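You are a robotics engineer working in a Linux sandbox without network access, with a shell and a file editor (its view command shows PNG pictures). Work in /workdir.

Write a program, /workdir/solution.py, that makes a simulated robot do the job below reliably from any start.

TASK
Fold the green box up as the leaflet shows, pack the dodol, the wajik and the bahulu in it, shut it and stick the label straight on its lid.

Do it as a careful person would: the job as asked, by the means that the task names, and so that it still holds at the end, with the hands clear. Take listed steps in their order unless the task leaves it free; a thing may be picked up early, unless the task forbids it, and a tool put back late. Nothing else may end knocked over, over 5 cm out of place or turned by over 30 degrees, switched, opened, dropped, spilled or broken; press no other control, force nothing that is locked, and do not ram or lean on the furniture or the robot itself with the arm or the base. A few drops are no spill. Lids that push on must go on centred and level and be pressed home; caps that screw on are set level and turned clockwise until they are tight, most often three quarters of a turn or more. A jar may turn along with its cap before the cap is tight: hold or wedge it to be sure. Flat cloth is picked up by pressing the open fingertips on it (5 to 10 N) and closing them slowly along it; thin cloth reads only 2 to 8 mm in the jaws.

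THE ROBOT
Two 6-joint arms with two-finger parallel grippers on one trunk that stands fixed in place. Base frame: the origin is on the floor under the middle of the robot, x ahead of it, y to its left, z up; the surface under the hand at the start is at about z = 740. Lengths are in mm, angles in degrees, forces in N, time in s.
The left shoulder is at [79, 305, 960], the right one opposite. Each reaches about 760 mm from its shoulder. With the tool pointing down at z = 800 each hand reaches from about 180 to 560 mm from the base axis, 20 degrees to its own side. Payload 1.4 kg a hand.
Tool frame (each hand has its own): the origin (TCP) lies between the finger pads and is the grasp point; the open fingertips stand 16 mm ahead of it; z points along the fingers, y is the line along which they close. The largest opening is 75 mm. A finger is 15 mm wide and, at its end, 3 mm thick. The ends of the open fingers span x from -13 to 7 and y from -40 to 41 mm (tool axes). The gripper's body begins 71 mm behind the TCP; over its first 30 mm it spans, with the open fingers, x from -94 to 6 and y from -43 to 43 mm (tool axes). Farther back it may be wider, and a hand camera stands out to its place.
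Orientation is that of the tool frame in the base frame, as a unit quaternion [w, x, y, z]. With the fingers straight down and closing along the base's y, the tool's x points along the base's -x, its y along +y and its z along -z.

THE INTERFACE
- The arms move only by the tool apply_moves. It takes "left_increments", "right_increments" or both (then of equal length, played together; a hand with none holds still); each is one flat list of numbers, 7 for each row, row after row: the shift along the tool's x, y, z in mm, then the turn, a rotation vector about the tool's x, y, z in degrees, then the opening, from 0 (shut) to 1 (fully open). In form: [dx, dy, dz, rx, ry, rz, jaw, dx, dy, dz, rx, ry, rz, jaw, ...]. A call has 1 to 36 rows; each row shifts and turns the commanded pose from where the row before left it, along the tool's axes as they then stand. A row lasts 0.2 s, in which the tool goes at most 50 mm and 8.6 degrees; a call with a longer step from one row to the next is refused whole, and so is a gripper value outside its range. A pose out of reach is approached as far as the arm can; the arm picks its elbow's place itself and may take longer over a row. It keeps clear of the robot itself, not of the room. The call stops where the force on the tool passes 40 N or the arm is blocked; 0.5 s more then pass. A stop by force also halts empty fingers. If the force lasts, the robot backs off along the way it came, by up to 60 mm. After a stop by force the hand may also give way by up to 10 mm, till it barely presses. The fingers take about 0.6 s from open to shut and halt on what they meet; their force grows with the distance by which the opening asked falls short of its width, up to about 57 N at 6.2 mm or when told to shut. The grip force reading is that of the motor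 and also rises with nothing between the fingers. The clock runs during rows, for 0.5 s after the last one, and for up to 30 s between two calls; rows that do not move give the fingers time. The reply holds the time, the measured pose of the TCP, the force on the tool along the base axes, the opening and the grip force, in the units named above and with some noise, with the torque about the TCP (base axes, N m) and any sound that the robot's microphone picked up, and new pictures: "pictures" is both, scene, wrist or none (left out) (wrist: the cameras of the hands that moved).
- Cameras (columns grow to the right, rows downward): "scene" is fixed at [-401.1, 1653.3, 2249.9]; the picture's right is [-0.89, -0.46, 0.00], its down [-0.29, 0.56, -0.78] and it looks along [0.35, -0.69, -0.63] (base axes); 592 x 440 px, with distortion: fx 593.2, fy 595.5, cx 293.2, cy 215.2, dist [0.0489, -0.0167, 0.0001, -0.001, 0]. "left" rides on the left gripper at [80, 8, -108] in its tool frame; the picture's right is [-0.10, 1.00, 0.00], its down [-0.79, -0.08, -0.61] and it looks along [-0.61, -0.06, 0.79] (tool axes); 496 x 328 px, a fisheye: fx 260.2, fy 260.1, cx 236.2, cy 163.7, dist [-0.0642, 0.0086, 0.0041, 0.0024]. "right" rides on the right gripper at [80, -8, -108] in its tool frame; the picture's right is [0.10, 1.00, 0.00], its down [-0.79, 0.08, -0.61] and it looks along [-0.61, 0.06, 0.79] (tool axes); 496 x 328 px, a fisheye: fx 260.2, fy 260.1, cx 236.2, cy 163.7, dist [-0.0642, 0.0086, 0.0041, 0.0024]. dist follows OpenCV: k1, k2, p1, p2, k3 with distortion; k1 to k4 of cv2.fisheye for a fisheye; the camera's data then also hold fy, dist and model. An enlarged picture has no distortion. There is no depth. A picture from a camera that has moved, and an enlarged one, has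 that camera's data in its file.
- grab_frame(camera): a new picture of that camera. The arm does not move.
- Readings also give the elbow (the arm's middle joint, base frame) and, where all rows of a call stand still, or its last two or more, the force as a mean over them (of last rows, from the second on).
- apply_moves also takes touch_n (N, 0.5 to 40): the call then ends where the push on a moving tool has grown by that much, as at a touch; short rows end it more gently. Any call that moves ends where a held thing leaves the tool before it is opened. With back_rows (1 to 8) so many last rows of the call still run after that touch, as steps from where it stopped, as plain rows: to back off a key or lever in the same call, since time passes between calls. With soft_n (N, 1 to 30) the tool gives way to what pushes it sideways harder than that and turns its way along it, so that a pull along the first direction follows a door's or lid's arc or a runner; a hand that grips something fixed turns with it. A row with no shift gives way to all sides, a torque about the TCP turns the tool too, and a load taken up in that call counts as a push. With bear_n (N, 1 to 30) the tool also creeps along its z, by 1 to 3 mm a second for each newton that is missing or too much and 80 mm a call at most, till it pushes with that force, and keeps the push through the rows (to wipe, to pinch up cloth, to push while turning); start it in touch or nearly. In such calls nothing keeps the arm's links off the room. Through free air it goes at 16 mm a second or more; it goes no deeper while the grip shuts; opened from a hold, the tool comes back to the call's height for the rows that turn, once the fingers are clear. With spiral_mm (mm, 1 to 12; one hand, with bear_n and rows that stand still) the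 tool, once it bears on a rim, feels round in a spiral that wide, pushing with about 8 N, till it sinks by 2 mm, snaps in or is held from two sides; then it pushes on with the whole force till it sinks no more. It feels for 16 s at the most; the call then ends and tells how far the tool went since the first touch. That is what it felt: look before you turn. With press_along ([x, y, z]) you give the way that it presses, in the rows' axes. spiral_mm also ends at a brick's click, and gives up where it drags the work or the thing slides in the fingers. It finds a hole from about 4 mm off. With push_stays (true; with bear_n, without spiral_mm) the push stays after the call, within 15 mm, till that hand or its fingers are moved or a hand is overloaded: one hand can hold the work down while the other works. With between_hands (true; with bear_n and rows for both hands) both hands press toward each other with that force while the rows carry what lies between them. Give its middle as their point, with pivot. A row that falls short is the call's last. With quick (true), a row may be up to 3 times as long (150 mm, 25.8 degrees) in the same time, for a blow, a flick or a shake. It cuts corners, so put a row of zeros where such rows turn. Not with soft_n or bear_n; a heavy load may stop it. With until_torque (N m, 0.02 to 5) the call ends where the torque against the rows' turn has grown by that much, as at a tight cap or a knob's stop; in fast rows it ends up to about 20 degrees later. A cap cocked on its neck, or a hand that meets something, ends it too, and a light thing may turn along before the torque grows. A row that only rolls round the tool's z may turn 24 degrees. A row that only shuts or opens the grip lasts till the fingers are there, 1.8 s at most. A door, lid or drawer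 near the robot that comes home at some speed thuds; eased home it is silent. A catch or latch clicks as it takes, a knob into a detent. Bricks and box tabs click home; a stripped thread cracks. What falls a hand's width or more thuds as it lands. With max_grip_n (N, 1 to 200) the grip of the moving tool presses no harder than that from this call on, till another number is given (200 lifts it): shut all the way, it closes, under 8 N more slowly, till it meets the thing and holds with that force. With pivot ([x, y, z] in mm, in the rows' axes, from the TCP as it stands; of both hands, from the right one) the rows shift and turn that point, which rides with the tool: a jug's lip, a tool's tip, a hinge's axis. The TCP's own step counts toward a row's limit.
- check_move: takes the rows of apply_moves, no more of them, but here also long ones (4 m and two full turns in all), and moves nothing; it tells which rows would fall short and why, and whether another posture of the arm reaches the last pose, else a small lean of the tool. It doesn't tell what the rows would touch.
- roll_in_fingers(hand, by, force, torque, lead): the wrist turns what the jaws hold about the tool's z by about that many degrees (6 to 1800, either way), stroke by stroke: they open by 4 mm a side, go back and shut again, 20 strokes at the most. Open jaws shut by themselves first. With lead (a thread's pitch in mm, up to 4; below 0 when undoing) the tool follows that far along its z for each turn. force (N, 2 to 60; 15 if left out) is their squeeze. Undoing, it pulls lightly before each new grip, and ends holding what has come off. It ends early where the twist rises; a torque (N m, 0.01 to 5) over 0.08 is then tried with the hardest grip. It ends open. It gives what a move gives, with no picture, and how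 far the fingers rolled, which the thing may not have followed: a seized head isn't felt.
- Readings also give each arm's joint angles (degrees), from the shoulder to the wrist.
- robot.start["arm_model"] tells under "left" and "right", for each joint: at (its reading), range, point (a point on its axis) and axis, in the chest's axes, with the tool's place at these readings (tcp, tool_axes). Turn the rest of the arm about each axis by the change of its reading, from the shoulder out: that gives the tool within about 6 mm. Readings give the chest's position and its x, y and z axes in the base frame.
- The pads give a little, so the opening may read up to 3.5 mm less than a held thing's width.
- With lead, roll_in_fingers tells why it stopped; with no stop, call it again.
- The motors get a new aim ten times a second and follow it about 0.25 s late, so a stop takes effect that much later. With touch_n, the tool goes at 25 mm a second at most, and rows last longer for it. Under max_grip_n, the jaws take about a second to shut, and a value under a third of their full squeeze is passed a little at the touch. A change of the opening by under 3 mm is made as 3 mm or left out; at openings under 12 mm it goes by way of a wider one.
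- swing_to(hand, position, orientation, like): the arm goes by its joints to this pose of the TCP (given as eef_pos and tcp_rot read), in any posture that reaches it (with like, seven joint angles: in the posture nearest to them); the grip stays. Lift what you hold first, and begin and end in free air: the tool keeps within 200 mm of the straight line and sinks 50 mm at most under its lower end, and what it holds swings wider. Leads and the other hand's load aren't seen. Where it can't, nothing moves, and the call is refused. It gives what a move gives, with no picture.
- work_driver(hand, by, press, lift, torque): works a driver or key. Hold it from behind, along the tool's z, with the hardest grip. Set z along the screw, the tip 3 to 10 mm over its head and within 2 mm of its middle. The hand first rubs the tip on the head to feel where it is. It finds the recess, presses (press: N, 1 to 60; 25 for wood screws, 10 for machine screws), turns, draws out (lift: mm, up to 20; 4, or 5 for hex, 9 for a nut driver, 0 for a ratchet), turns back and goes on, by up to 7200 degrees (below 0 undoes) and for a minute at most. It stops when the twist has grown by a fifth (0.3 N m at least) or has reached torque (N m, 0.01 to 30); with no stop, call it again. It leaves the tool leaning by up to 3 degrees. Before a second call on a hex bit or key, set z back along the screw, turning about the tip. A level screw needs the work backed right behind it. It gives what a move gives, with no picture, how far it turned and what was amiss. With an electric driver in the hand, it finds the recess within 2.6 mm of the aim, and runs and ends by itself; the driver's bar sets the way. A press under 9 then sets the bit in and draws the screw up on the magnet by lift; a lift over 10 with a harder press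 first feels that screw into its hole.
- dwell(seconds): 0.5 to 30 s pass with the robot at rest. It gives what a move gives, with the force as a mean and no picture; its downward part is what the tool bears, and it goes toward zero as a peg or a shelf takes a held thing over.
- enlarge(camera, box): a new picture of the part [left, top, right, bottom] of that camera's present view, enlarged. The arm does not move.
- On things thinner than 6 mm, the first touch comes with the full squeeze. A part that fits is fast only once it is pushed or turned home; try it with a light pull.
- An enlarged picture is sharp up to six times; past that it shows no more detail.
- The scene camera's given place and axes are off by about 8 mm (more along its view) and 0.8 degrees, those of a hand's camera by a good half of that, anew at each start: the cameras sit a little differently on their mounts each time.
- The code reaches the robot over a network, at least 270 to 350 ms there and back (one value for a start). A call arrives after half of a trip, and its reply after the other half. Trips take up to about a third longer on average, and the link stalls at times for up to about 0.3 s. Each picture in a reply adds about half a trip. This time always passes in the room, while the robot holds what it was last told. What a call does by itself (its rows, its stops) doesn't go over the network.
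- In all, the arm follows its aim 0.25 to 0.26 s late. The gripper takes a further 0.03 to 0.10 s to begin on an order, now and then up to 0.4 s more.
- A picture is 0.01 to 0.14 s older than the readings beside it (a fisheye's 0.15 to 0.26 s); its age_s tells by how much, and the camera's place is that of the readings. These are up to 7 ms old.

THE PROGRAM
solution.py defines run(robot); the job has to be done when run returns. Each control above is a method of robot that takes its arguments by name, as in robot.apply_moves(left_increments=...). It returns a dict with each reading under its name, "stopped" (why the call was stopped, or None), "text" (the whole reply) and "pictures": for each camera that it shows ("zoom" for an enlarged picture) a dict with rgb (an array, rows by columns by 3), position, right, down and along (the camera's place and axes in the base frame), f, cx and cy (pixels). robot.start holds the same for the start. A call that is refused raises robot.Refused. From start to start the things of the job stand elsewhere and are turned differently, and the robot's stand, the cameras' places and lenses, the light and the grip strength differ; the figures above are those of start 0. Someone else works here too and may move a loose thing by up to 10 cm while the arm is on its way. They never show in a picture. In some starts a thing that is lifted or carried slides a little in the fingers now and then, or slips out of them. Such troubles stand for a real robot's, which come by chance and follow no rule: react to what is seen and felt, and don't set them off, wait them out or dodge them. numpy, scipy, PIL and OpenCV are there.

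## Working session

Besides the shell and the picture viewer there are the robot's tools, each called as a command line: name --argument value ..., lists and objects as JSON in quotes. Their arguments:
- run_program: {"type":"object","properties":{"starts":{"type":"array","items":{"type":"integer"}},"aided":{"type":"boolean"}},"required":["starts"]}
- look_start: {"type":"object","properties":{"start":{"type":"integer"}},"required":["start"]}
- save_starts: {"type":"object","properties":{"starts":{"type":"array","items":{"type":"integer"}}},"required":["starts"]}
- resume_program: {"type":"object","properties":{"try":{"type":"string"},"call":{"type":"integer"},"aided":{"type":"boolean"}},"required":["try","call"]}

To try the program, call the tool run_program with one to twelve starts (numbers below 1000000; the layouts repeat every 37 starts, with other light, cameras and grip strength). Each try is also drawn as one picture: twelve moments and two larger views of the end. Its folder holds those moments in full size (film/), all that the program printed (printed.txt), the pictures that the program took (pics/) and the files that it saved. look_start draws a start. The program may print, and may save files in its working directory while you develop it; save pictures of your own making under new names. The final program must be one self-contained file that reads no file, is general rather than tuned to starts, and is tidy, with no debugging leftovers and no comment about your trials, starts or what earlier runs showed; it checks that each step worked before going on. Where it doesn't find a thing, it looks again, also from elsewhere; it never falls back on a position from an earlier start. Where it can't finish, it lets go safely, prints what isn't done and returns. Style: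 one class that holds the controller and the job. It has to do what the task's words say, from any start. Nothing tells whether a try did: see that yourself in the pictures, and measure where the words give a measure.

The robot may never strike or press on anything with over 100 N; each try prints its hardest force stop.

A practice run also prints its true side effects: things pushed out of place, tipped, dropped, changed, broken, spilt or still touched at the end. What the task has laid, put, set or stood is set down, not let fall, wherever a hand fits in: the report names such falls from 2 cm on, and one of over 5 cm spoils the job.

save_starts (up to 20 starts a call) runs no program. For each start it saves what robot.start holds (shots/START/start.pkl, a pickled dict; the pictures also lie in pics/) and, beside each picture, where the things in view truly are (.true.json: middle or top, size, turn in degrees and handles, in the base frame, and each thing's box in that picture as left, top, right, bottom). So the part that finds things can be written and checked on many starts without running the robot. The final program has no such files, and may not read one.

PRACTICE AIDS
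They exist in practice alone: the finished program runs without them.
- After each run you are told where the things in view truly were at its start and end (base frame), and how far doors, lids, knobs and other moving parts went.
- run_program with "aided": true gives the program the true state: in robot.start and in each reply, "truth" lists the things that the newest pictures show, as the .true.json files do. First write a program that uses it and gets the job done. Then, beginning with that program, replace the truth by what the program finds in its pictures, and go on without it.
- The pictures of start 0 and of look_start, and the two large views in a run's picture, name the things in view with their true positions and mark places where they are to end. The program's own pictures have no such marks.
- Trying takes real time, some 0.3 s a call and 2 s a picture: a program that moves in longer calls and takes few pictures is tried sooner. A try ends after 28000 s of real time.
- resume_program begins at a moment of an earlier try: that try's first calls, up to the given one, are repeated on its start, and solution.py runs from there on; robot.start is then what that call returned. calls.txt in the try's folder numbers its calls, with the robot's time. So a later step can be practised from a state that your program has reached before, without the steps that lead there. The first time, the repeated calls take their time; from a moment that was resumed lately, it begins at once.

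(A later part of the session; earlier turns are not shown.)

View /workdir/v/a.png

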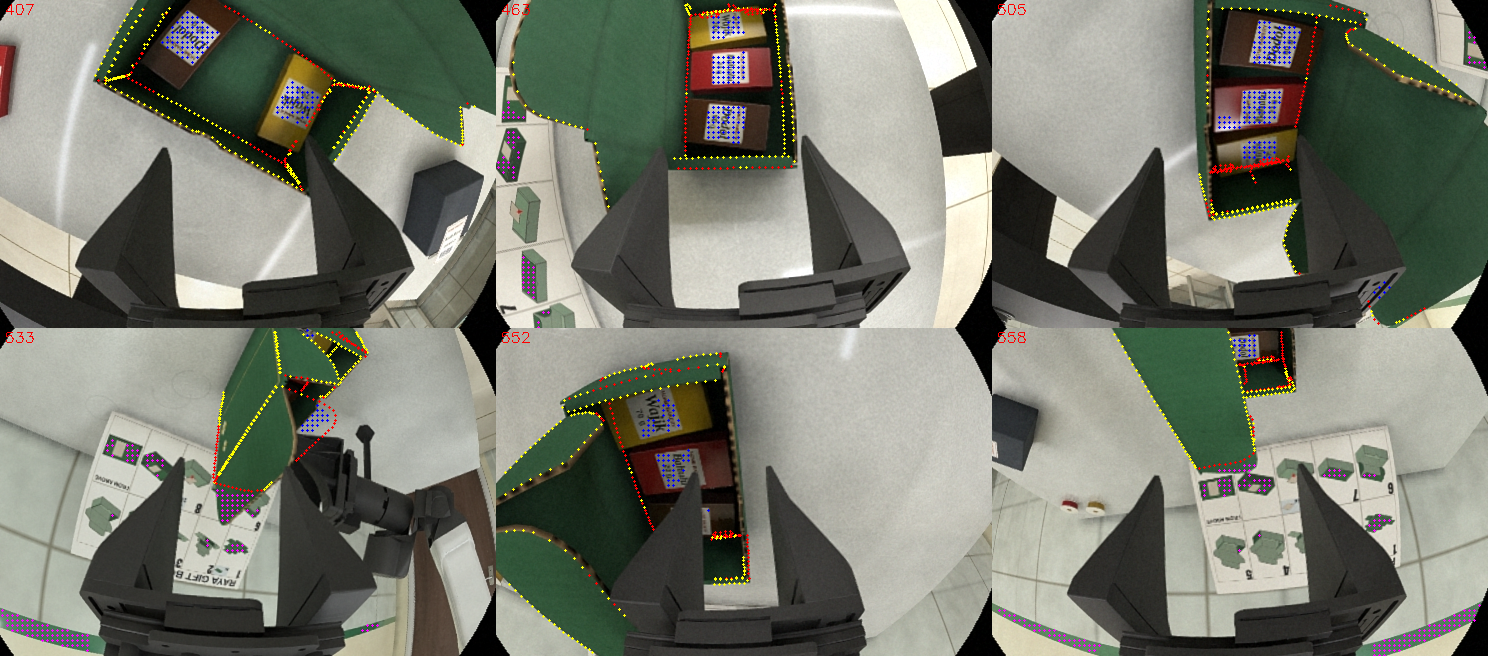

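```bash
cd /workdir; cat > /tmp/e7.py <<'EOF'
from ed import edit
edit('20_vision.py',
('''        for panel, place in zip(self.panels.values(), poses):
            start, ways''', '''        for panel, place in zip(self.panels.values(), poses):
            place = shift(SWEET * Z) if self.packed and not panel.parent else place
            start, ways'''),
('''        covered = np.uint8(self.hidden(eye[:3, 3], points, self.folded(angles).values())).reshape(card.shape)
        near, inside = (cv2.morphologyEx(covered, way, np.ones((3, 3), np.uint8)) > 0 for way in (cv2.MORPH_DILATE, cv2.MORPH_ERODE))
        blobs = cv2.connectedComponents(np.uint8(card))[1]
        return (card & ~near & np.isin(blobs, blobs[inside])).sum() + (bare & inside).sum()
''', '''        covered, floor = (np.uint8(self.hidden(eye[:3, 3], points, poses)).reshape(card.shape)
                          for poses in (self.folded(angles).values(), [np.eye(4)]))
        near, inside = (cv2.morphologyEx(covered, way, np.ones((3, 3), np.uint8)) > 0 for way in (cv2.MORPH_DILATE, cv2.MORPH_ERODE))
        blobs = cv2.connectedComponents(np.uint8(card))[1]
        return (card & ~near & np.isin(blobs, blobs[inside])).sum() + (bare & inside & (floor == 0)).sum()
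'''),
('''        return SimpleNamespace(
            eye=eye, angles=angles, moved=x[:3],''', '''        stray = self.stray(view, eye, angles)
        return SimpleNamespace(
            eye=eye, angles=angles, stray=stray, moved=x[:3],'''),
('score=hit.sum() - 0.7 * (~hit).sum(), edges=e, hit=hit,', 'score=hit.sum() - 0.7 * ((~hit).sum() + stray),'),
('''            return (1.7 * (e.strength > 0.14) * np.exp(-(e.off / 2.2) ** 2) - 0.7).sum()
''', '''            return (1.7 * (e.strength > 0.14) * np.exp(-(e.off / 2.2) ** 2) - 0.7).sum() - 0.7 * self.stray(view, fit.eye, {**fit.angles, name: angle})
'''),
('''            if doubt > 2 and "top" not in name and fit.seen[name].sum() < 0.5 * len(fit.seen[name]) - 2:''',
'''            missed = fit.seen[name].sum() < (0.5 if fit.stray < 15 else 0.7) * len(fit.seen[name]) - 2
            if missed and "top" not in name and (doubt > 2 or fit.stray > 25):'''),
('''            if self.box_places and max(fit.share for fit in fits) > 0.7:''', '''            if self.box_places and any(fit.share > 0.7 and fit.stray < 25 for fit in fits):'''),
('''            if fit and all(fit.doubt[name] < 4 + 5 * ("inner" in name) and fit.seen[name].sum() >= 0.4 * len(fit.seen[name]) for name in names):''',
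'''            if fit and fit.stray < 25 + 10 * attempt and all(
                    fit.doubt[name] < 4 + 5 * ("inner" in name) and fit.seen[name].sum() >= 0.4 * len(fit.seen[name]) for name in names):'''))
EOF
PYTHONPATH=. python3 /tmp/e7.py; grep -n "\.hit\b\|fit\.edges\|\.moved\b\|place_doubt" src/*.py ex/dev.py ex/x2.py | cut -c1-140
sed -i 's/view=setup(p,v); T=true_angles(p,v); t=time.time()/view=setup(p,v); T=true_angles(p,v); p.packed={"a":np.eye(4)} if "037" in run and v["n"]>392 else {}/; s/if bad or s>40/bad={k:x for k,x in bad.items() if f.doubt[k]<4 and len(f.seen[k])>5}\n        if bad or s>25/' an22.py
(OPENBLAS_NUM_THREADS=1 python3 an22.py 037_start13 028_start2 028_start9 028_start0 028_start3 > /tmp/a.txt 2>&1 & OPENBLAS_NUM_THREADS=1 python3 an22.py 028_start24 028_start5 028_start7 028_start21 028_start15 > /tmp/b.txt 2>&1; wait); cat /tmp/a.txt /tmp/b.txt | cut -c1-130
```

```text
src/20_vision.py:196:            eye=eye, angles=angles, stray=stray, moved=x[:3], doubt=dict(zip(free, doubt[9:])), place_doubt=doubt[:3],
start13 453 stray 26 score 244 share 0.87 {}
start13 558 stray 13 score 26 share 0.55 {'tuck': (94, 81, 1)}
start13 581 stray 80 score 89 share 0.68 {}
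start2 182 stray 1 score 138 share 0.75 {'rfe': (93, 72, 1)}
start2 189 stray 4 score 164 share 0.86 {'rfe': (72, 57, 2)}
start2 239 stray 0 score 131 share 0.75 {'lfe': (80, 68, 2), 'li': (-6, 43, 3)}
start2 254 stray 51 score 122 share 0.62 {'lo': (35, 50, 1)}
start2 266 stray 0 score 269 share 0.81 {'lfe': (68, 84, 2)}
start9 275 stray 1 score 129 share 0.64 {'rfe': (74, 93, 1)}
start9 277 stray 2 score 172 share 0.69 {'rfe': (73, 93, 2)}
start3 195 stray 14 score 108 share 0.76 {'lbe': (-5, -23, 2)}
start3 199 stray 18 score 84 share 0.71 {'lbe': (-5, -23, 2)}
start3 201 stray 4 score 244 share 0.83 {'tuck': (9, -7, 2), 'lbe': (-5, -23, 2)}
start3 214 stray 0 score 232 share 0.76 {'tuck': (8, -7, 2)}
start3 271 stray 30 score 238 share 0.85 {}
start3 312 stray 0 score 234 share 0.88 {'rfe': (90, 76, 2)}
[ 0.   0.   1.   6.9 11. ]
start24 140 stray 11 score 78 share 0.53 {'tuck': (-8, -30, 3)}
start5 324 stray 0 score 160 share 0.65 {'li': (56, 42, 3)}
start7 62 stray 2 score 224 share 0.91 {'lfe': (10, 0, 2)}
start7 64 stray 4 score 226 share 0.90 {'lfe': (10, 0, 1)}
start7 72 stray 2 score 228 share 0.92 {'lfe': (12, 0, 1)}
start7 74 stray 4 score 222 share 0.89 {'lfe': (11, 0, 1)}
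start7 82 stray 2 score 224 share 0.91 {'lfe': (12, 0, 1)}
start7 84 stray 4 score 223 share 0.89 {'lfe': (11, 0, 1)}
start7 92 stray 2 score 162 share 0.78 {'lfe': (10, 0, 2)}
start7 95 stray 0 score 124 share 0.65 {'lfe': (10, 0, 2)}
start7 161 stray 0 score 163 share 0.77 {'lbe': (19, 1, 3)}
start7 216 stray 0 score 80 share 0.58 {'lfe': (-1, 18, 1)}
start7 218 stray 0 score 236 share 0.74 {'lfe': (-2, 18, 1)}
start7 317 stray 2 score 228 share 0.71 {'lo': (50, 70, 1)}
start7 319 stray 117 score 26 share 0.60 {}
start21 196 stray 13 score 117 share 0.71 {'rfe': (72, 61, 2)}
start21 198 stray 0 score 271 share 0.84 {'rfe': (72, 61, 2)}
start21 251 stray 0 score 246 share 0.66 {'front': (73, 84, 1), 'lo': (47, 90, 2)}
start15 85 stray 1 score 259 share 0.93 {'rfe': (10, 0, 2)}
start15 170 stray 63 score 93 share 0.66 {}
start15 173 stray 233 score -20 share 0.67 {}
start15 176 stray 47 score 169 share 0.65 {}
start15 179 stray 38 score 56 share 0.53 {}
start15 182 stray 44 score -0 share 0.50 {}
start15 187 stray 46 score 45 share 0.56 {}
start15 273 stray 1 score 126 share 0.70 {'lfe': (73, 89, 1)}
start15 275 stray 2 score 155 share 0.75 {'lfe': (72, 89, 1)}
[0. 0. 0. 2. 4.]
```

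```bash
cd /workdir; cat > an23.py <<'EOF'
from vw import *
ims=[]
for run,ns in eval(sys.argv[1]):
  p,V=load('runs/'+run)
  for v in V:
    if v['n'] not in ns: continue
    view=setup(p,v); T=true_angles(p,v); p.packed={"a":np.eye(4)} if "037" in run and v["n"]>392 else {}
    p.looks=[SimpleNamespace(hand=h) for h in HANDS for _ in range(6)]; p.remember=lambda *a:None
    f=p.look(v['h'],view,v['guesses'])
    im=draw(p,view,f and f.eye,f and f.angles,1)
    if f:
        card,bare=view.card[2::5,2::5],view.bare[2::5,2::5]
        cov=np.uint8(p.hidden(f.eye[:3,3],f.eye[:3,3]+900*view.rays@f.eye[:3,:3].T,p.folded(f.angles).values())).reshape(card.shape)
        near,inside=(cv2.morphologyEx(cov,w,np.ones((3,3),np.uint8))>0 for w in (cv2.MORPH_DILATE,cv2.MORPH_ERODE))
        for m,c in ((card&~near,(255,0,255)),(bare&inside,(0,0,255))):
            for y,x in zip(*np.nonzero(m)): cv2.circle(im,(int(x*5+2),int(y*5+2)),1,c,-1)
        print(run,v['n'],{''.join(w[0] for w in k.split()) if ' ' in k else k:(round(f.angles[k]),round(T[k])) for k in T if abs(f.angles[k]-T[k])>6})
    cv2.putText(im,run[4:]+' '+str(v['n']),(4,14),0,.5,(255,0,0),1); ims.append(im)
save('a',ims,3)
EOF
python3 an23.py "[('028_start2',(239,254)),('028_start15',(173,182)),('028_start7',(319,)),('037_start13',(581,))]"
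```

```text
028_start2 239 {'lfe': (80, 68), 'li': (-7, 41)}
028_start2 254 {'lo': (35, 50)}
028_start15 173 {'back': (83, 76), 'rbe': (92, 72)}
028_start15 182 {'back': (83, 76)}
028_start7 319 {'lo': (70, 51), 'lw': (9, 1)}
037_start13 581 {'lid': (82, 3), 'tuck': (82, 89), 'lfe': (83, 90), 'rfe': (82, 90), 'ri': (102, 95)}
```

View /workdir/v/a.png

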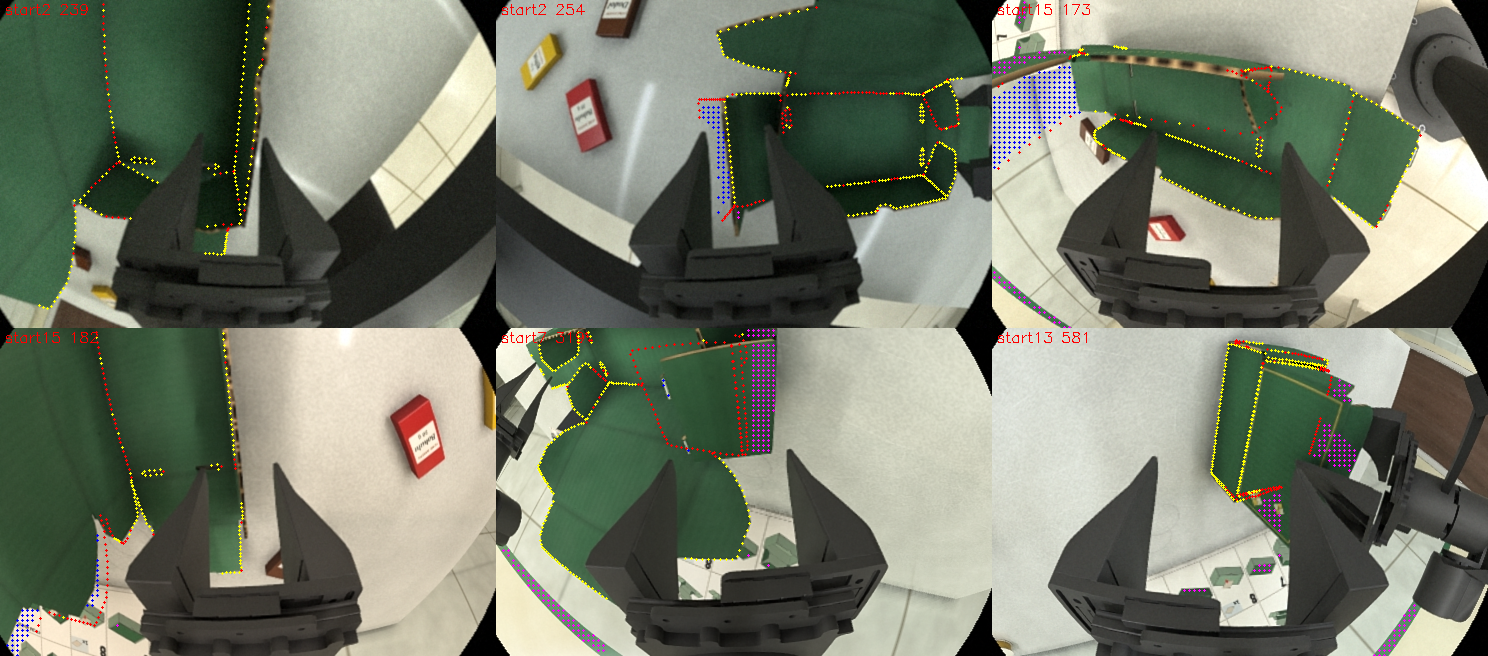

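```bash
cd /workdir; cat > /tmp/e8.py <<'EOF'
from ed import edit
edit('20_vision.py',
('''stray=stray, moved=x[:3], doubt=dict(zip(free, doubt[9:])), place_doubt=doubt[:3],''', '''stray=stray, doubt=dict(zip(free, doubt[9:])),
            carried={name: hit[self.moved_by[self.edges.panel[e.index], k]] for k, name in enumerate(names)},'''),
('''        return new if new.score > fit.score + 8 and new.seen[name].sum() > max(9, 0.6 * len(new.seen[name])) else fit''',
'''        plain = new.seen[name].sum() > max(9, 0.6 * len(new.seen[name])) or new.stray < fit.stray * 0.7 - 8
        return new if plain and new.score > fit.score + 8 else fit'''),
('''            missed = fit.seen[name].sum() < (0.5 if fit.stray < 15 else 0.7) * len(fit.seen[name]) - 2
            if missed and "top" not in name and (doubt > 2 or fit.stray > 25):''',
'''            hits, share = (fit.carried[name], 0.7) if fit.stray > 20 else (fit.seen[name], 0.5 * (doubt > 2))
            if "top" not in name and hits.sum() < share * len(hits) - 2:'''))
EOF
PYTHONPATH=. python3 /tmp/e8.py; sed -i "s/f.share),{/f.share),'%.1fs'%(time.time()-t),{/; s/p.packed={/t=time.time(); p.packed={/" an22.py
(OPENBLAS_NUM_THREADS=1 python3 an22.py 037_start13 028_start2 028_start9 028_start0 028_start3 > /tmp/a.txt 2>&1 & OPENBLAS_NUM_THREADS=1 python3 an22.py 028_start24 028_start5 028_start7 028_start21 028_start15 > /tmp/b.txt 2>&1; wait); cat /tmp/a.txt /tmp/b.txt | grep -v "'[lr][fb]e': ([-0-9, ]*)}$" | cut -c1-130
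```

```text
start13 453 stray 26 score 244 share 0.87 0.1s {}
start13 558 stray 13 score 26 share 0.55 1.4s {'tuck': (94, 81, 1)}
start13 581 stray 80 score 89 share 0.68 3.3s {}
start2 239 stray 0 score 131 share 0.75 0.7s {'lfe': (80, 68, 2), 'li': (-6, 43, 3)}
start3 214 stray 0 score 232 share 0.76 0.2s {'tuck': (8, -7, 2)}
start3 271 stray 30 score 238 share 0.85 0.4s {}
[ 0.  0.  1.  7. 11.]
start24 129 stray 2 score 147 share 0.59 2.6s {'tuck': (12, 2, 2)}
start24 140 stray 11 score 78 share 0.53 1.5s {'tuck': (-8, -30, 3)}
start5 324 stray 0 score 160 share 0.65 2.2s {'li': (56, 42, 3)}
start7 317 stray 2 score 228 share 0.71 0.4s {'lo': (50, 70, 1)}
start21 251 stray 0 score 246 share 0.66 0.4s {'front': (73, 84, 1), 'lo': (47, 90, 2)}
[0. 0. 0. 2. 3.]
```

```bash
cd /workdir; cat st.sh dr.sh; python3 - <<'EOF'
s=open('/workdir/ex/x2.py').read()
s=s.replace("CHEAT = True","CHEAT = False").replace("LIMIT, STEPS, REPEAT = 1700, 99, 1.9","LIMIT, STEPS, REPEAT = 2150, 130, 3.3\nTUCK_PEAK = 150 if START in (1, 6, 11, 16, 20) else 112")
open('/workdir/ex/x2.py','w').write(s)
EOF
./mk.sh x2; timeout 40 python3 smoke.py; tail -3 sim/out/smoke_start13/out.txt | cut -c1-200; T=400 ./dr.sh "[4,16]" lid - 2>&1 | tail -30 | cut -c1-200
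```

```text
#!/bin/bash
# st.sh start steps: a short stand-in run of solution.py
cd /workdir; cp solution.py /tmp/keep.py; echo "STEPS = ${2:-3}" >> solution.py; timeout 400 python3 sim/go.py $1; cp /tmp/keep.py solution.py
grep -v '  look' sim/out/run_start$1/out.txt | cut -c1-150 | tail -${3:-6}
#!/bin/bash
# dr.sh "starts" from stop
cd /workdir; python3 -c "print(*$1,sep='\n')" | xargs -P2 -I{} timeout ${T:-240} python3 dry.py "[{}]" $2 $3 > v/dry.txt 2>&1; sort -n v/dry.txt
  look right [977] NONE 1.5s
  look left [980] NONE 1.2s
  look left [982] NONE 1.1s


    Packer.begin(s, job); s.ok=True
    Packer.begin(s, job); s.ok=True
    ~~~~~~~~~~~~^^^^^^^^
    ~~~~~~~~~~~~^^^^^^^^
  File "/workdir/dry.py", line 30, in begin
  File "/workdir/dry.py", line 30, in begin
  File "<string>", line 1449, in approach
  File "<string>", line 1449, in approach
  File "<string>", line 1454, in begin
  File "<string>", line 1454, in begin
  File "<string>", line 674, in travel
  File "<string>", line 678, in follow
  File "<string>", line 678, in follow
  File "<string>", line 691, in park
  File "<string>", line 699, in reach
  File "<string>", line 700, in reach
AttributeError: 'types.SimpleNamespace' object has no attribute 'adrift'
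AttributeError: 'types.SimpleNamespace' object has no attribute 'adrift'
4 [ 366.  -59. -118.] edge 184 | 2 steps 1 slides 0s cpu 7 |  >342,5,-135 g>", line 1600, in slide
16 [541.  69. 121.] edge 260 | 2 steps 0 slides 0s cpu 2 |  shutlid ring>", line 2368, in shutTraceback (most recent call last):
  File "/workdir/smoke.py", line 4, in <module>
    state, start, truth, n = pickle.load(open(sys.argv[1], 'rb')); N = sys.argv[1].split('start')[1].split('/')[0]
                                              ~~~~~~~~^^^
IndexError: list index out of range
```

```bash
cd /workdir; sed -n 1,75p dry.py | cut -c1-260
```

```text
import glob, pickle, sys, time, os, json, re, traceback
os.environ['OPENBLAS_NUM_THREADS']='1'
exec(''.join(open(f).read() for f in sorted(glob.glob('/workdir/src/[0-8]*.py'))))
np.set_printoptions(precision=0, suppress=True, linewidth=200)
EDGE={9:144,22:224,21:189,8:193,19:223}
class Dry(Packer):
    """Kinematics only."""
    def send(s, orders, **o): s.clock += .2*max(map(len,orders.values()))+.9
    def wait(s, t): s.clock += t
    def joints(s, h): return s.arms[h].q if hasattr(s.arms[h],'q') else Packer.joints(s,h)
    def width(s, h): return 46 if s.arms[h].load else max(s.arms[h].jaw, 2)
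    def settle(s,*a,**k): s.clock += 1.5
    def adjust(s): pass
    def shoot(s, h): s.clock += .6; return SimpleNamespace(hand=h,q=s.arms[h].q,found={k:v[1] for k,v in s.things.items()})
    def look(s,*a,**k): return None
    def slipped(s,*a): return 0*Z
    def seek(s, name): s.clock += 5; return
    def seek_label(s): s.clock += 5
    def await_jaws(s, h): s.clock += 1
    def view_inside(s): s.clock += 5
    def persist(s, lack, f, n):
        if 'dodol' in lack or 'not shut' in lack: pickle.dump(s.__dict__|dict(get_bearings=None), open(f'/workdir/sim/out/dry{s.n}_{lack.split()[1]}.pkl','wb'))
        if lack.split()[1] == STOP: raise Snag('stop')
        if s.skip and s.skip not in lack: return
        s.skip=None; Packer.persist(s, lack, f, n)
    def label_on_lid(s, m): return shift(m) if s.log[-1].startswith('lay') else None
    def begin(s, job):
        t=job.step.title
        s.log.append('>%d,%d,%d'%tuple(np.r_[job.way[-1,:2,3],heading(job.way[-1])]) if hasattr(job,'way') else re.sub(r' from.*','',t).replace('left ','l').replace('right ','r').replace('lever ','L').replace('fold ','F').replace('push ','P').replace(' the ','
        Packer.begin(s, job); s.ok=True
    def nudge(s, job):
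        Packer.nudge(s, job); s.log.append('nudge')
    def recover(s, e):
        if sum(x[0]=='!' for x in s.log)>6: raise RuntimeError('stuck')
        s.log.append('!'+str(e).split()[-1]); s.ok=False; Packer.recover(s,e)
    def inspect(s, h, after, *more):
        s.clock += 3
        if s.ok:
            s.angles.update(after)
            if s.log[-1]=='liftlid': s.angles['tuck']=28
            if any('outer' in k and v>85 for k,v in after.items()): s.angles.update({k:90 for k in s.angles if 'ear' in k and k.split()[0] in list(after)[0]},front=88,back=87)
            if len(s.log)>1 and s.log[-1]=='makeroom':
                for k,v in s.packed.items(): s.packed[k]=planar(np.sign(v[0,3])*54,3,0,3)
            if 'ear' not in s.log[-1] and s.log[-1][0] in '>F': s.box_places.append(s.box_places[-1]+s.random.normal(0,1,3)*(6,6,2))
        s.ok=False
def load(n, seed=0):
    st=pickle.load(open(f'/workdir/shots/{n}/start.pkl','rb')); p=Dry(SimpleNamespace(start=st)); p.log=[]; p.clock=95; p.ok=False; p.random=np.random.default_rng(seed)
    T={t['name']:t for f in glob.glob(f'/workdir/shots/{n}/pics/*.true.json') for t in json.load(open(f))['things']}
    p.box_places=[np.r_[T['green box']['centre'][:2],T['green box']['yaw']]]
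    for i,k in enumerate(SWEETS): t=T.get(k,dict(centre=[300+110*i,480],yaw=40*i)); p.note(k,planar(*t['centre'][:2],t['yaw']))
    t=T.get('label',dict(centre=[400,-380],yaw=-90)); L=planar(*t['centre'][:2],t['yaw']); p.note('label',L@shift(0,0,75)); p.note('feeder',L@shift(0,44,0))
    floor=carry(p.box,np.c_[p.panels['floor'].outline,np.zeros(4)])[:,0].min()
    p.table_edge=EDGE.get(n,min(floor-25,260,min(v[1][0,3] for v in p.things.values())-60))
    p.note_leaflet()
    p.get_bearings=lambda:None; p.T=T; p.n=n; p.skip=None
    return p
def again(n, stage):
    p=Dry.__new__(Dry); p.__dict__.update(pickle.load(open(f'/workdir/sim/out/dry{n}_{stage}.pkl','rb'))); p.get_bearings=lambda:None; p.skip=stage; p.log=[]; p.clock=0; p.note_leaflet(); return p
FROM, STOP = (sys.argv[2:]+['-','-'])[:2]
def print(*a, **k): p.log.append(' '.join(map(str,a))) if 'again' not in a[0] else 0
if __name__=='__main__':
  for n in eval(sys.argv[1]):
    p=load(n%37,n) if FROM=='-' else again(n,FROM); t=time.time(); b=p.box_places[0]
    try: p.work()
    except RuntimeError: p.log.append(str({k:round(v) for k,v in p.angles.items() if v})+str(p.box_places[-1]))
    except Exception: p.log.append(traceback.format_exc()[-400:])
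    sys.stdout.write(f"{n} {b} edge {p.table_edge:.0f} | {len(p.log)} steps {sum(x[0]=='>' for x in p.log)} slides {p.clock:.0f}s cpu {time.time()-t:.0f} | {re.sub(r'(( [^ ]+){1,4}?)\1{2,}',r'\1 ...',' '+' '.join(p.log))}\n"); sys.stdout.flush()
```

```bash
cd /workdir; sed -i "s/p.clock=0; p.note_leaflet(); return p/p.clock=0; p.note_leaflet(); [vars(a).setdefault('adrift',False) for a in p.arms.values()]; return p/" dry.py; sed -i "s/    def shoot(s, h): s.clock += .6/    def anchor(s, h): pass\n    def shoot(s, h): s.clock += .6/" dry.py; T=280 ./dr.sh "[1,6,16,17]" - - 2>&1 | tail -30 | cut -c1-900
```

```text
1 [222. 133. -87.] edge 138 | 10 steps 1 slides 185s cpu 4 |  Lt >242,133,-87 !there !is ... {'tuck': 25}[242. 133. -87.]
6 [ 251.  -17. -112.] edge 139 | 76 steps 15 slides 2039s cpu 204 |  Lli Lt >287,22,-88 Lri >304,22,-112 Lf Ff Ff >305,23,-120 liftlid Pb Plbe Plfe >316,61,-88 Prbe Prfe >357,58,-88 Fri Fli raiseleft rollleft ... >381,58,-99 rollleft ... >379,58,-107 rollleft ... >397,55,-104 rollleft ... >419,63,-110 rollleft ... >439,65,-108 rollleft ... >437,48,-107 rollleft ... >429,47,-110 rollleft ... >427,49,-98 rollleft ... >445,51,-107 rollleft ... >439,33,-117 rollleft ... not done: the box is not folded
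16 [541.  69. 121.] edge 260 | 76 steps 16 slides 2039s cpu 209 |  Lt Lri >424,42,113 Lf Ff >383,119,-140 Lli liftlid >436,137,-163 Pb Prbe Prfe >477,95,-107 Plbe Plfe Fli raiseleft >487,113,-103 rollleft ... >484,87,-95 rollleft ... >472,100,-93 rollleft ... >474,97,-98 rollleft ... >462,97,-99 rollleft ... >453,121,-98 rollleft ... >439,133,-97 rollleft ... >443,132,-91 rollleft ... >441,135,-85 rollleft ... >427,138,-84 rollleft ... >432,140,-93 rollleft ... >422,150,-99 rollleft not done: the box is not folded
17 [524.  63.  72.] edge 250 | 76 steps 16 slides 2087s cpu 214 |  Lt >506,76,88 Lri >449,64,91 Lf Lli Ff Ff >437,-28,-11 liftlid Pb Plbe Plfe >438,7,-60 >425,20,-66 Prbe Prfe Fli raiseleft rollleft ... >429,29,-57 rollleft ... >401,26,-60 rollleft ... >403,20,-51 rollleft ... >394,43,-52 rollleft ... >394,24,-52 rollleft ... >395,39,-44 rollleft ... >408,53,-36 rollleft ... >423,32,-42 rollleft ... >405,18,-40 rollleft ... >414,20,-53 rollleft ... >414,10,-48 not done: the box is not folded
```

```bash
cd /workdir; python3 - <<'EOF'
s=open('dry.py').read()
s=s.replace("    def anchor(s, h): pass\n","    def anchor(s, h): pass\n    def press_tabs(s, job): s.clicks = 2; s.clock += 45\n    def roll(s, job): s.rolling = True; Packer.roll(s, job); s.rolling = False\n")
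s=s.replace("def width(s, h): return 46","def width(s, h): return 9 if vars(s).get('rolling') and s.arms[h].jaw < 1 and s.arms[h].effort[2] > -3 else 46")
s=s.replace("        s.log.append('!'+str(e).split()[-1])","        os.environ.get('TB') and traceback.print_exc()\n        s.log.append('!'+str(e).split()[-1])")
open('dry.py','w').write(s)
EOF
TB=1 timeout 100 python3 dry.py "[1]" 2>&1 | grep -v "\^\^\|~~" | head -24 | cut -c1-150; sed -n 100,168p src/15_room.py
```

```text
Traceback (most recent call last):
  File "<string>", line 2065, in advance
  File "<string>", line 1607, in slide
  File "<string>", line 1485, in play
  File "<string>", line 456, in move
Snag: the left hand can't reach there
Traceback (most recent call last):
  File "<string>", line 2536, in persist
  File "<string>", line 2077, in fold_tray
  File "<string>", line 2062, in advance
Snag: no step can be done with the box where it is
Traceback (most recent call last):
  File "<string>", line 2536, in persist
  File "<string>", line 2077, in fold_tray
  File "<string>", line 2062, in advance
Snag: no step can be done with the box where it is
Traceback (most recent call last):
  File "<string>", line 2536, in persist
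  File "<string>", line 2077, in fold_tray
  File "<string>", line 2062, in advance
Snag: no step can be done with the box where it is
Traceback (most recent call last):
  File "<string>", line 2536, in persist
  File "<string>", line 2077, in fold_tray
        def room(q):

        def tries():
            for ups in (0, 0), (0, 50), (50, 0), (50, 50), (50, 120), (120, 50), (120, 120), (200, 200):
                yield [shift(0, 0, up) @ p for p, up in zip((a.goal, goal), ups) if up]
            for height in 170, 220, 255, 290:
                yield [shift(0, 0, max(TABLE + height - p[2, 3], 10)) @ p for p in (a.goal, goal)]
            for back in 40, 90:
                yield [a.goal @ shift(0, 0, -back), goal @ shift(0, 0, -back)]
            for _ in range(150):
                ends = [[p @ shift(0, 0, -self.random.uniform(20, 110)), shift(0, 0, self.random.uniform(20, 70)) @ p][self.random.integers(2)]
                        for p in (a.goal, goal)]
                vias = shift(self.random.normal(0, 55, 3) + self.random.normal(0, 45, (2, 3)) + (0, 40 * SIDE[h], 70)) @ ends
                yield [p for p in (ends[0], *vias, ends[1]) if self.random.random() < 0.7]

        first, last = room(np.array([a.q, end]))
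        best, best_spare = None, -99
        for k, vias in enumerate(tries()):
            stops, spare = self.motor_angles(h, np.array([*vias, goal]))
            if spare[:-1].min(initial=9) < 0:
                continue
            path = np.vstack([self.between(a, p, q, 19) for p, q in zip([a.q, *stops], stops)])
            count = np.arange(len(path))
            spare = (room(path) - np.min([first + count * 1.5, last + count[::-1] * 1.5, 13.5 + 0 * count], 0)).min()
            if spare > best_spare:
                best, best_spare = stops, spare
            if best_spare > -1.5 - k / 13:
                return np.vstack([self.between(a, p, q) for p, q in zip([a.q, *best], best)])
        return None

    def travel(self, h, goal, jaw=None):
        a = self.arms[h]
        jaw = a.jaw if jaw is None else jaw
        path = self.route(h, goal, jaw)
        if path is None and self.park(h):
            path = self.route(h, goal, jaw)
        if path is None:
            raise Snag(f"the {h} hand has no free way")
        self.follow(h, path, goal, jaw)

    def follow(self, h, path, goal, jaw):
        a = self.arms[h]
        if a.adrift:
            self.anchor(h)
        a.goal, a.jaw, a.effort, a.push, orders = goal, jaw, np.zeros(7), np.zeros(6), []
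        for q in path:
            a.q, a.sense = q, np.clip(a.sense + (q - a.q) / 0.25, -1, 1)
            orders.append(self.order(a))
        self.send({h: orders})

    def park(self, h):
        """Takes a hand to its own side of the table, if there is a way. Tells whether it went."""
        a, goal = self.arms[h], pose(aimed(-Z, (-1, -0.3 * SIDE[h], 0)), (260, 420 * SIDE[h], 930))
        path = self.route(h, goal, a.jaw) if norm(a.goal[:3, 3] - goal[:3, 3]) > 40 else None
        if path is not None:
            self.follow(h, path, goal, a.jaw)
        return path is not None

    def reach(self, h, goal, jaw=None, body=None):
        """Brings a hand to a pose, with the other one out of the way of it and of its work."""
        jaw = self.arms[h].jaw if jaw is None else jaw
        body = self.body(h, self.motor_angles(h, goal)[0], jaw) if body is None else body
        if self.apart(body, self.stance(OTHER[h])).min() < 25 or self.route(h, goal, jaw) is None:
            self.park(OTHER[h])
        self.travel(h, goal, jaw)
```

```bash
cd /workdir; cat > /tmp/e9.py <<'EOF'
from ed import edit
edit('30_plan.py', (('''            h, grip = job.hand, job.step.goals[job.index, -2]''', '''            if count > 1:'''), '''            h = job.hand
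            q, spare = self.motor_angles(h, way @ job.step.goals[job.index, -2:, None])
            body = self.body(h, q[0], 40)
            jumps = abs(np.diff(q[0], axis=0, prepend=q[0, :1])).max(1)
            ends = np.cumprod((spare[0] > 3) & (jumps < 100) & (self.room(body) > 0)) * (spare[1] > 2)
            count = np.flatnonzero(ends).max(initial=0) + 1
'''))
EOF
PYTHONPATH=. python3 /tmp/e9.py; T=200 ./dr.sh "[1,38]" - - 2>&1 | tail -30 | cut -c1-900
```

```text
1 [222. 133. -87.] edge 138 | 39 steps 10 slides 1338s cpu 116 |  Lt >287,92,-63 Lri Lf Ff Ff >299,79,-86 Lli >306,79,-118 liftlid >310,63,-128 >305,63,-124 Pb Plbe Plfe >400,98,-125 Prbe Prfe Fli raiseleft rollleft >411,125,-117 Fri >429,138,-115 raiseright rollright putdodol putwajik makeroom putbahulu bendrwat18byt >428,127,-83 bendlwat0byt bendtat-15bylw >404,99,-51 shutlid laylabel presslabelon done
38 [222. 133. -87.] edge 138 | 11 steps 2 slides 202s cpu 7 |  Lt >222,112,-87 >235,114,-86 !is ... {'tuck': 33}[235. 121. -88.]
```

```bash
cd /workdir; cat > /tmp/d.py <<'EOF'
import sys; sys.argv=['x']
__name__='m'
exec(open('/workdir/dry.py').read())
from builtins import print as pr
p=load(1,38); p.box_places=[np.array([235.,121,-88])]; p.angles['tuck']=33
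for h in HANDS: p.park(h)
for st in p.handles():
    for h in HANDS:
        q,sp=p.motor_angles(h,p.box@st.goals); pr(st.title,h,len(p.variants(st,h,p.box,0,30)),(st.gaps[h]>0).sum(),sp.min(1).max(), sp[sp.min(1).argmax()])
places,far,before=p.slide_map(); pr(len(places),np.isfinite(far).sum()); pr({k:(v[0][:2,3],v[1],v[2]) for k,v in p.obstacles.items()})
pr(p.box_room(p.box[None]))
steps=p.folding_steps()
for r,s in steps: pr(r,s.title,bool(p.arrange(s,p.box)),(p.prospects(s,places[np.isfinite(far)][:2000])>4).mean())
EOF
python3 /tmp/d.py 2>&1 | tail -32 | cut -c1-330
```

```text
slide by tuck left 0 28 -46.28408083109183 [-46. -13. -11.  -7.  -3.  -1.  -3.  -3.  -3. -38.]
slide by tuck right 0 28 -113.37650641419067 [-113.  -77.  -76.  -71.  -64.  -57.  -66.  -66.  -66. -105.]
slide by tuck left 0 28 -9.631380804483308 [-10.  11.  12.  12.  14.  16.  14.  14.  14.  -1.]
slide by tuck right 0 28 -73.78353243804825 [-74. -46. -44. -40. -32. -22. -30. -30. -30. -61.]
818 818
{'dodol': (array([528., 363.]), array([-23., -42.,   0.]), array([23., 42., 18.])), 'wajik': (array([393., 349.]), array([-23., -42.,   0.]), array([23., 42., 18.])), 'bahulu': (array([381., 437.]), array([-23., -42.,   0.]), array([23., 42., 18.])), 'label': (array([ 340., -264.]), array([-30., -40.,   0.]), array([30., 40.,  1
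[[ 84.  43.  75. 141.  92.  84.  48.  35.  73.]]
2 lever left inner False 0.43765281173594134
4 lever left inner False 0.4339853300733496
12 lever left inner False 0.41687041564792177
2 lever right inner False 0.4718826405867971
4 lever right inner False 0.4559902200488998
12 lever right inner False 0.4474327628361858
2 lever front False 0.9682151589242054
4 lever front False 0.9547677261613692
12 lever front False 0.9376528117359413
```

```bash
cd /workdir; cat > /tmp/e9.py <<'EOF'
from ed import edit
edit('40_fold.py', ('''            for angle in (56, 64) if rest < 30 or cost else (90, 70) if rest < 70 else (90,):''',
'''            extras = {56: 0, 64: 0, 76: 20, 88: 30} if rest < 30 or cost else {90: 0, 70: 0} if rest < 70 else {90: 0}
            for angle, extra in extras.items():'''),
('costs + cost + 14 * (rest < 30), self.kin(name), above=ways[:1],\n                                       pinch', 'costs + cost + extra + 14 * (rest < 30), self.kin(name),\n                                       above=ways[:1], pinch'))
EOF
PYTHONPATH=. python3 /tmp/e9.py; T=100 ./dr.sh "[75,38,112,149]" - dodol 2>&1 | tail -30 | cut -c1-600; ./mk.sh x2; ./st.sh 22 3
```

```text
112 [222. 133. -87.] edge 138 | 24 steps 5 slides 872s cpu 96 |  Lt >282,133,-87 Lli Lri >307,81,-67 Lf Ff Ff liftlid Pb Prbe Prfe >302,75,-104 Plbe Plfe Fli >359,76,-105 raiseleft rollleft Fri raiseright >388,97,-109 rollright not done: stop
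22 robot 174 s; real 89 s; calls 68
[64] press t=159.1 | r tip[ 44.6 -87.4   1.8] err[-0.5 -3.4  0.9] F[ 4.1 -5.2 26.2] w66.3 g2 B368,-51,742,-92,0 liw=25.7 riw=26.3
[65] lift t=162.8 | r tip[ 46.7 -76.   26.9] err[1.6 0.3 1.9] F[ 5.9 -8.7 24.1] w59.4 g13 B368,-52,741,-91,0 fw=47.6 liw=25.7 riw=26.3
[67] leave t=173.7 | r tip[ 44.4 -86.1  66.5] err[-0.7  0.1  1. ] F[-5.6  6.  -0.7] w75.0 g0 B369,-60,741,-89,0 fw=23.5 lfe=-0.6 liw=25.7 rfe=-0.6 riw
steps 4 fold
END Over()
[68] end t=173.9 B369,-60,741,-89,0 fw=23.5 lfe=-0.6 liw=25.7 rfe=-0.6 riw=26.3
```

```bash
cd /workdir; python3 - <<'EOF'
s=open('/workdir/ex/x2.py').read()
s=s.replace("    p.persist('shut', p.shut_lid, 20); p.persist('label', p.stick_label, 5); say('ALL DONE')",
"""    try: p.persist('shut', p.shut_lid, 9)
    except (Snag, Over) as e:
        say('SHUT FAILED', repr(e)); p.count = {}
        if p.angles['lid'] < 70: raise
    p.persist('label', p.stick_label, 3); p.inspect('left', {'lid': 90}); say('ALL DONE')""")
open('/workdir/ex/x2.py','w').write(s)
EOF
./mk.sh x2; python3 -c "
import ast;ast.parse(open('/workdir/solution.py').read())"; cd sim; TAG=a timeout 300 python3 s1.py "dict(pre8,wing=88,tuck=10)" "(400,60,-70)" shut_lid 4; bash lg.sh a 16; cd ..
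```

```text
a 55 {'tuck': (15, 15)}
a 68 {'tuck': (72, 72)}
a 75 {'tuck': (72, 72)}
a 89 {'front': (90, 85), 'lid': (88, 86), 'tuck': (98, 92)}
[48] over t=114.0 | l tip[ -0.9  46.5 153.2] err[-6.2  5.6 -6.5] F[-1.   1.6  4.1] w43.8 g0 | r tip[ 86.5  25.1 108.3] err[-1.8  5.1  5.6] F[ 0.8 -2.5  4.3] w2.7 g40 B352,-16,759,-35,9 bw=85.8 l=-2.1 rlw=121.7 
[52] leave t=134.1 | l tip[-23.4  57.2 258.5] err[-0.1 -0.2  0.6] F[ 0.6 -2.  -4.9] w49.2 g0 | r tip[ 85.9  23.9 105.9] err[-2.4  3.9  3.2] F[-0.5 -1.6  4.4] w2.8 g40 B370,36,747,-65,6 bw=85.8 l=-2.0 tf=14.4
=== bend tuck at 0 by right wing by left t=138.2 cost -64 along [ 4.7 -0.  -8.8] box [375.4  47.9 -66.3] 
[61] over t=159.4 | l tip[ 10.   40.2 164.1] err[4.7 4.2 4.3] F[-0.   0.9  6.9] w43.8 g0 | r tip[ 81.5  20.  106. ] err[-6.5  3.7  4.6] F[-0.  -1.8  6.6] w2.0 g40 B347,31,746,-63,5 l=-2.0 tf=111.2
[65] leave t=179.5 | l tip[-23.2  48.8 258.9] err[-0.1 -0.2  0.4] F[ 0.8 -1.5 -4. ] w49.2 g0 | r tip[ 84.3  20.4 105.8] err[-3.7  4.2  4.5] F[-0.4 -1.8  6.6] w2.8 g40 B336,24,751,-65,10 l=-2.0 tf=71.7
=== slide by front by left t=184.8 cost -29 along [  0.   0. -10.] box [342.2  35.5 -64.7] to [362.6  35.  -40.7]
[72] pinch t=199.3 | l tip[ 43.8 -53.9  35.5] err[-0.4  0.3 -0.4] F[-7.9 -2.8  6.2] w2.9 g40 B336,24,742,-64,0 l=2.0 tf=71.9
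[74] leave t=204.0 | l tip[ 45.4 -52.7  90.2] err[0.4 1.4 0.9] F[-3.7 -0.5 -3.9] w34.0 g0 B359,24,741,-40,0 l=2.3 tf=71.9
=== shut the lid by left t=204.2 cost -30 along [ 2.4 -2.3 -9.4] box [362.7  30.5 -41.5] 
[78] near t=211.3 | l tip[  6.   56.3 188.6] err[ 0.4 -1.1 -0.3] F[10.7  2.9  2.9] w75.0 g0 B359,24,741,-40,0 l=2.1 tf=71.9
[80] over t=215.2 | l tip[  5.5   7.7 129.5] err[-0.1 -0.7  0.5] F[1.3 0.8 5.3] w58.4 g1 B359,24,741,-40,0 l=29.2 tf=98.9
[81] down t=219.2 | l tip[  6.9 -15.7  78.9] err[  1.4 -10.4  -3. ] F[-8.9  3.6  3.1] w35.9 g4 B361,25,742,-39,0 l=72.7 tf=124.4
[82] home t=223.0 | l tip[  5.7 -46.5  68.1] err[ 0.1  9.4 -2.3] F[1.8 2.1 6.4] w75.0 g0 B367,33,741,-39,0 fw=85.8 l=89.3 tf=89.4
[83] press t=224.6 | l tip[  5.1 -46.3  63.3] err[-0.5  9.6 -7.1] F[ 2.3  1.2 22.8] w75.0 g0 B368,33,741,-39,0 fw=85.5 l=92.8 tf=86.3
[85] leave t=241.4 | l tip[  6.2 -52.9 141.1] err[0.5 3.2 0.7] F[-0.9  0.7 -4.1] w75.0 g0 B368,34,741,-39,0 fw=84.9 l=86.7 tf=91.2
[86] away t=244.4 | l tip[  5.3  57.8 232.1] err[-0.4  0.5  0.3] F[-12.9  -4.6  -5.6] w75.0 g0 B368,34,741,-39,0 fw=84.8 l=86.1 tf=91.7
```

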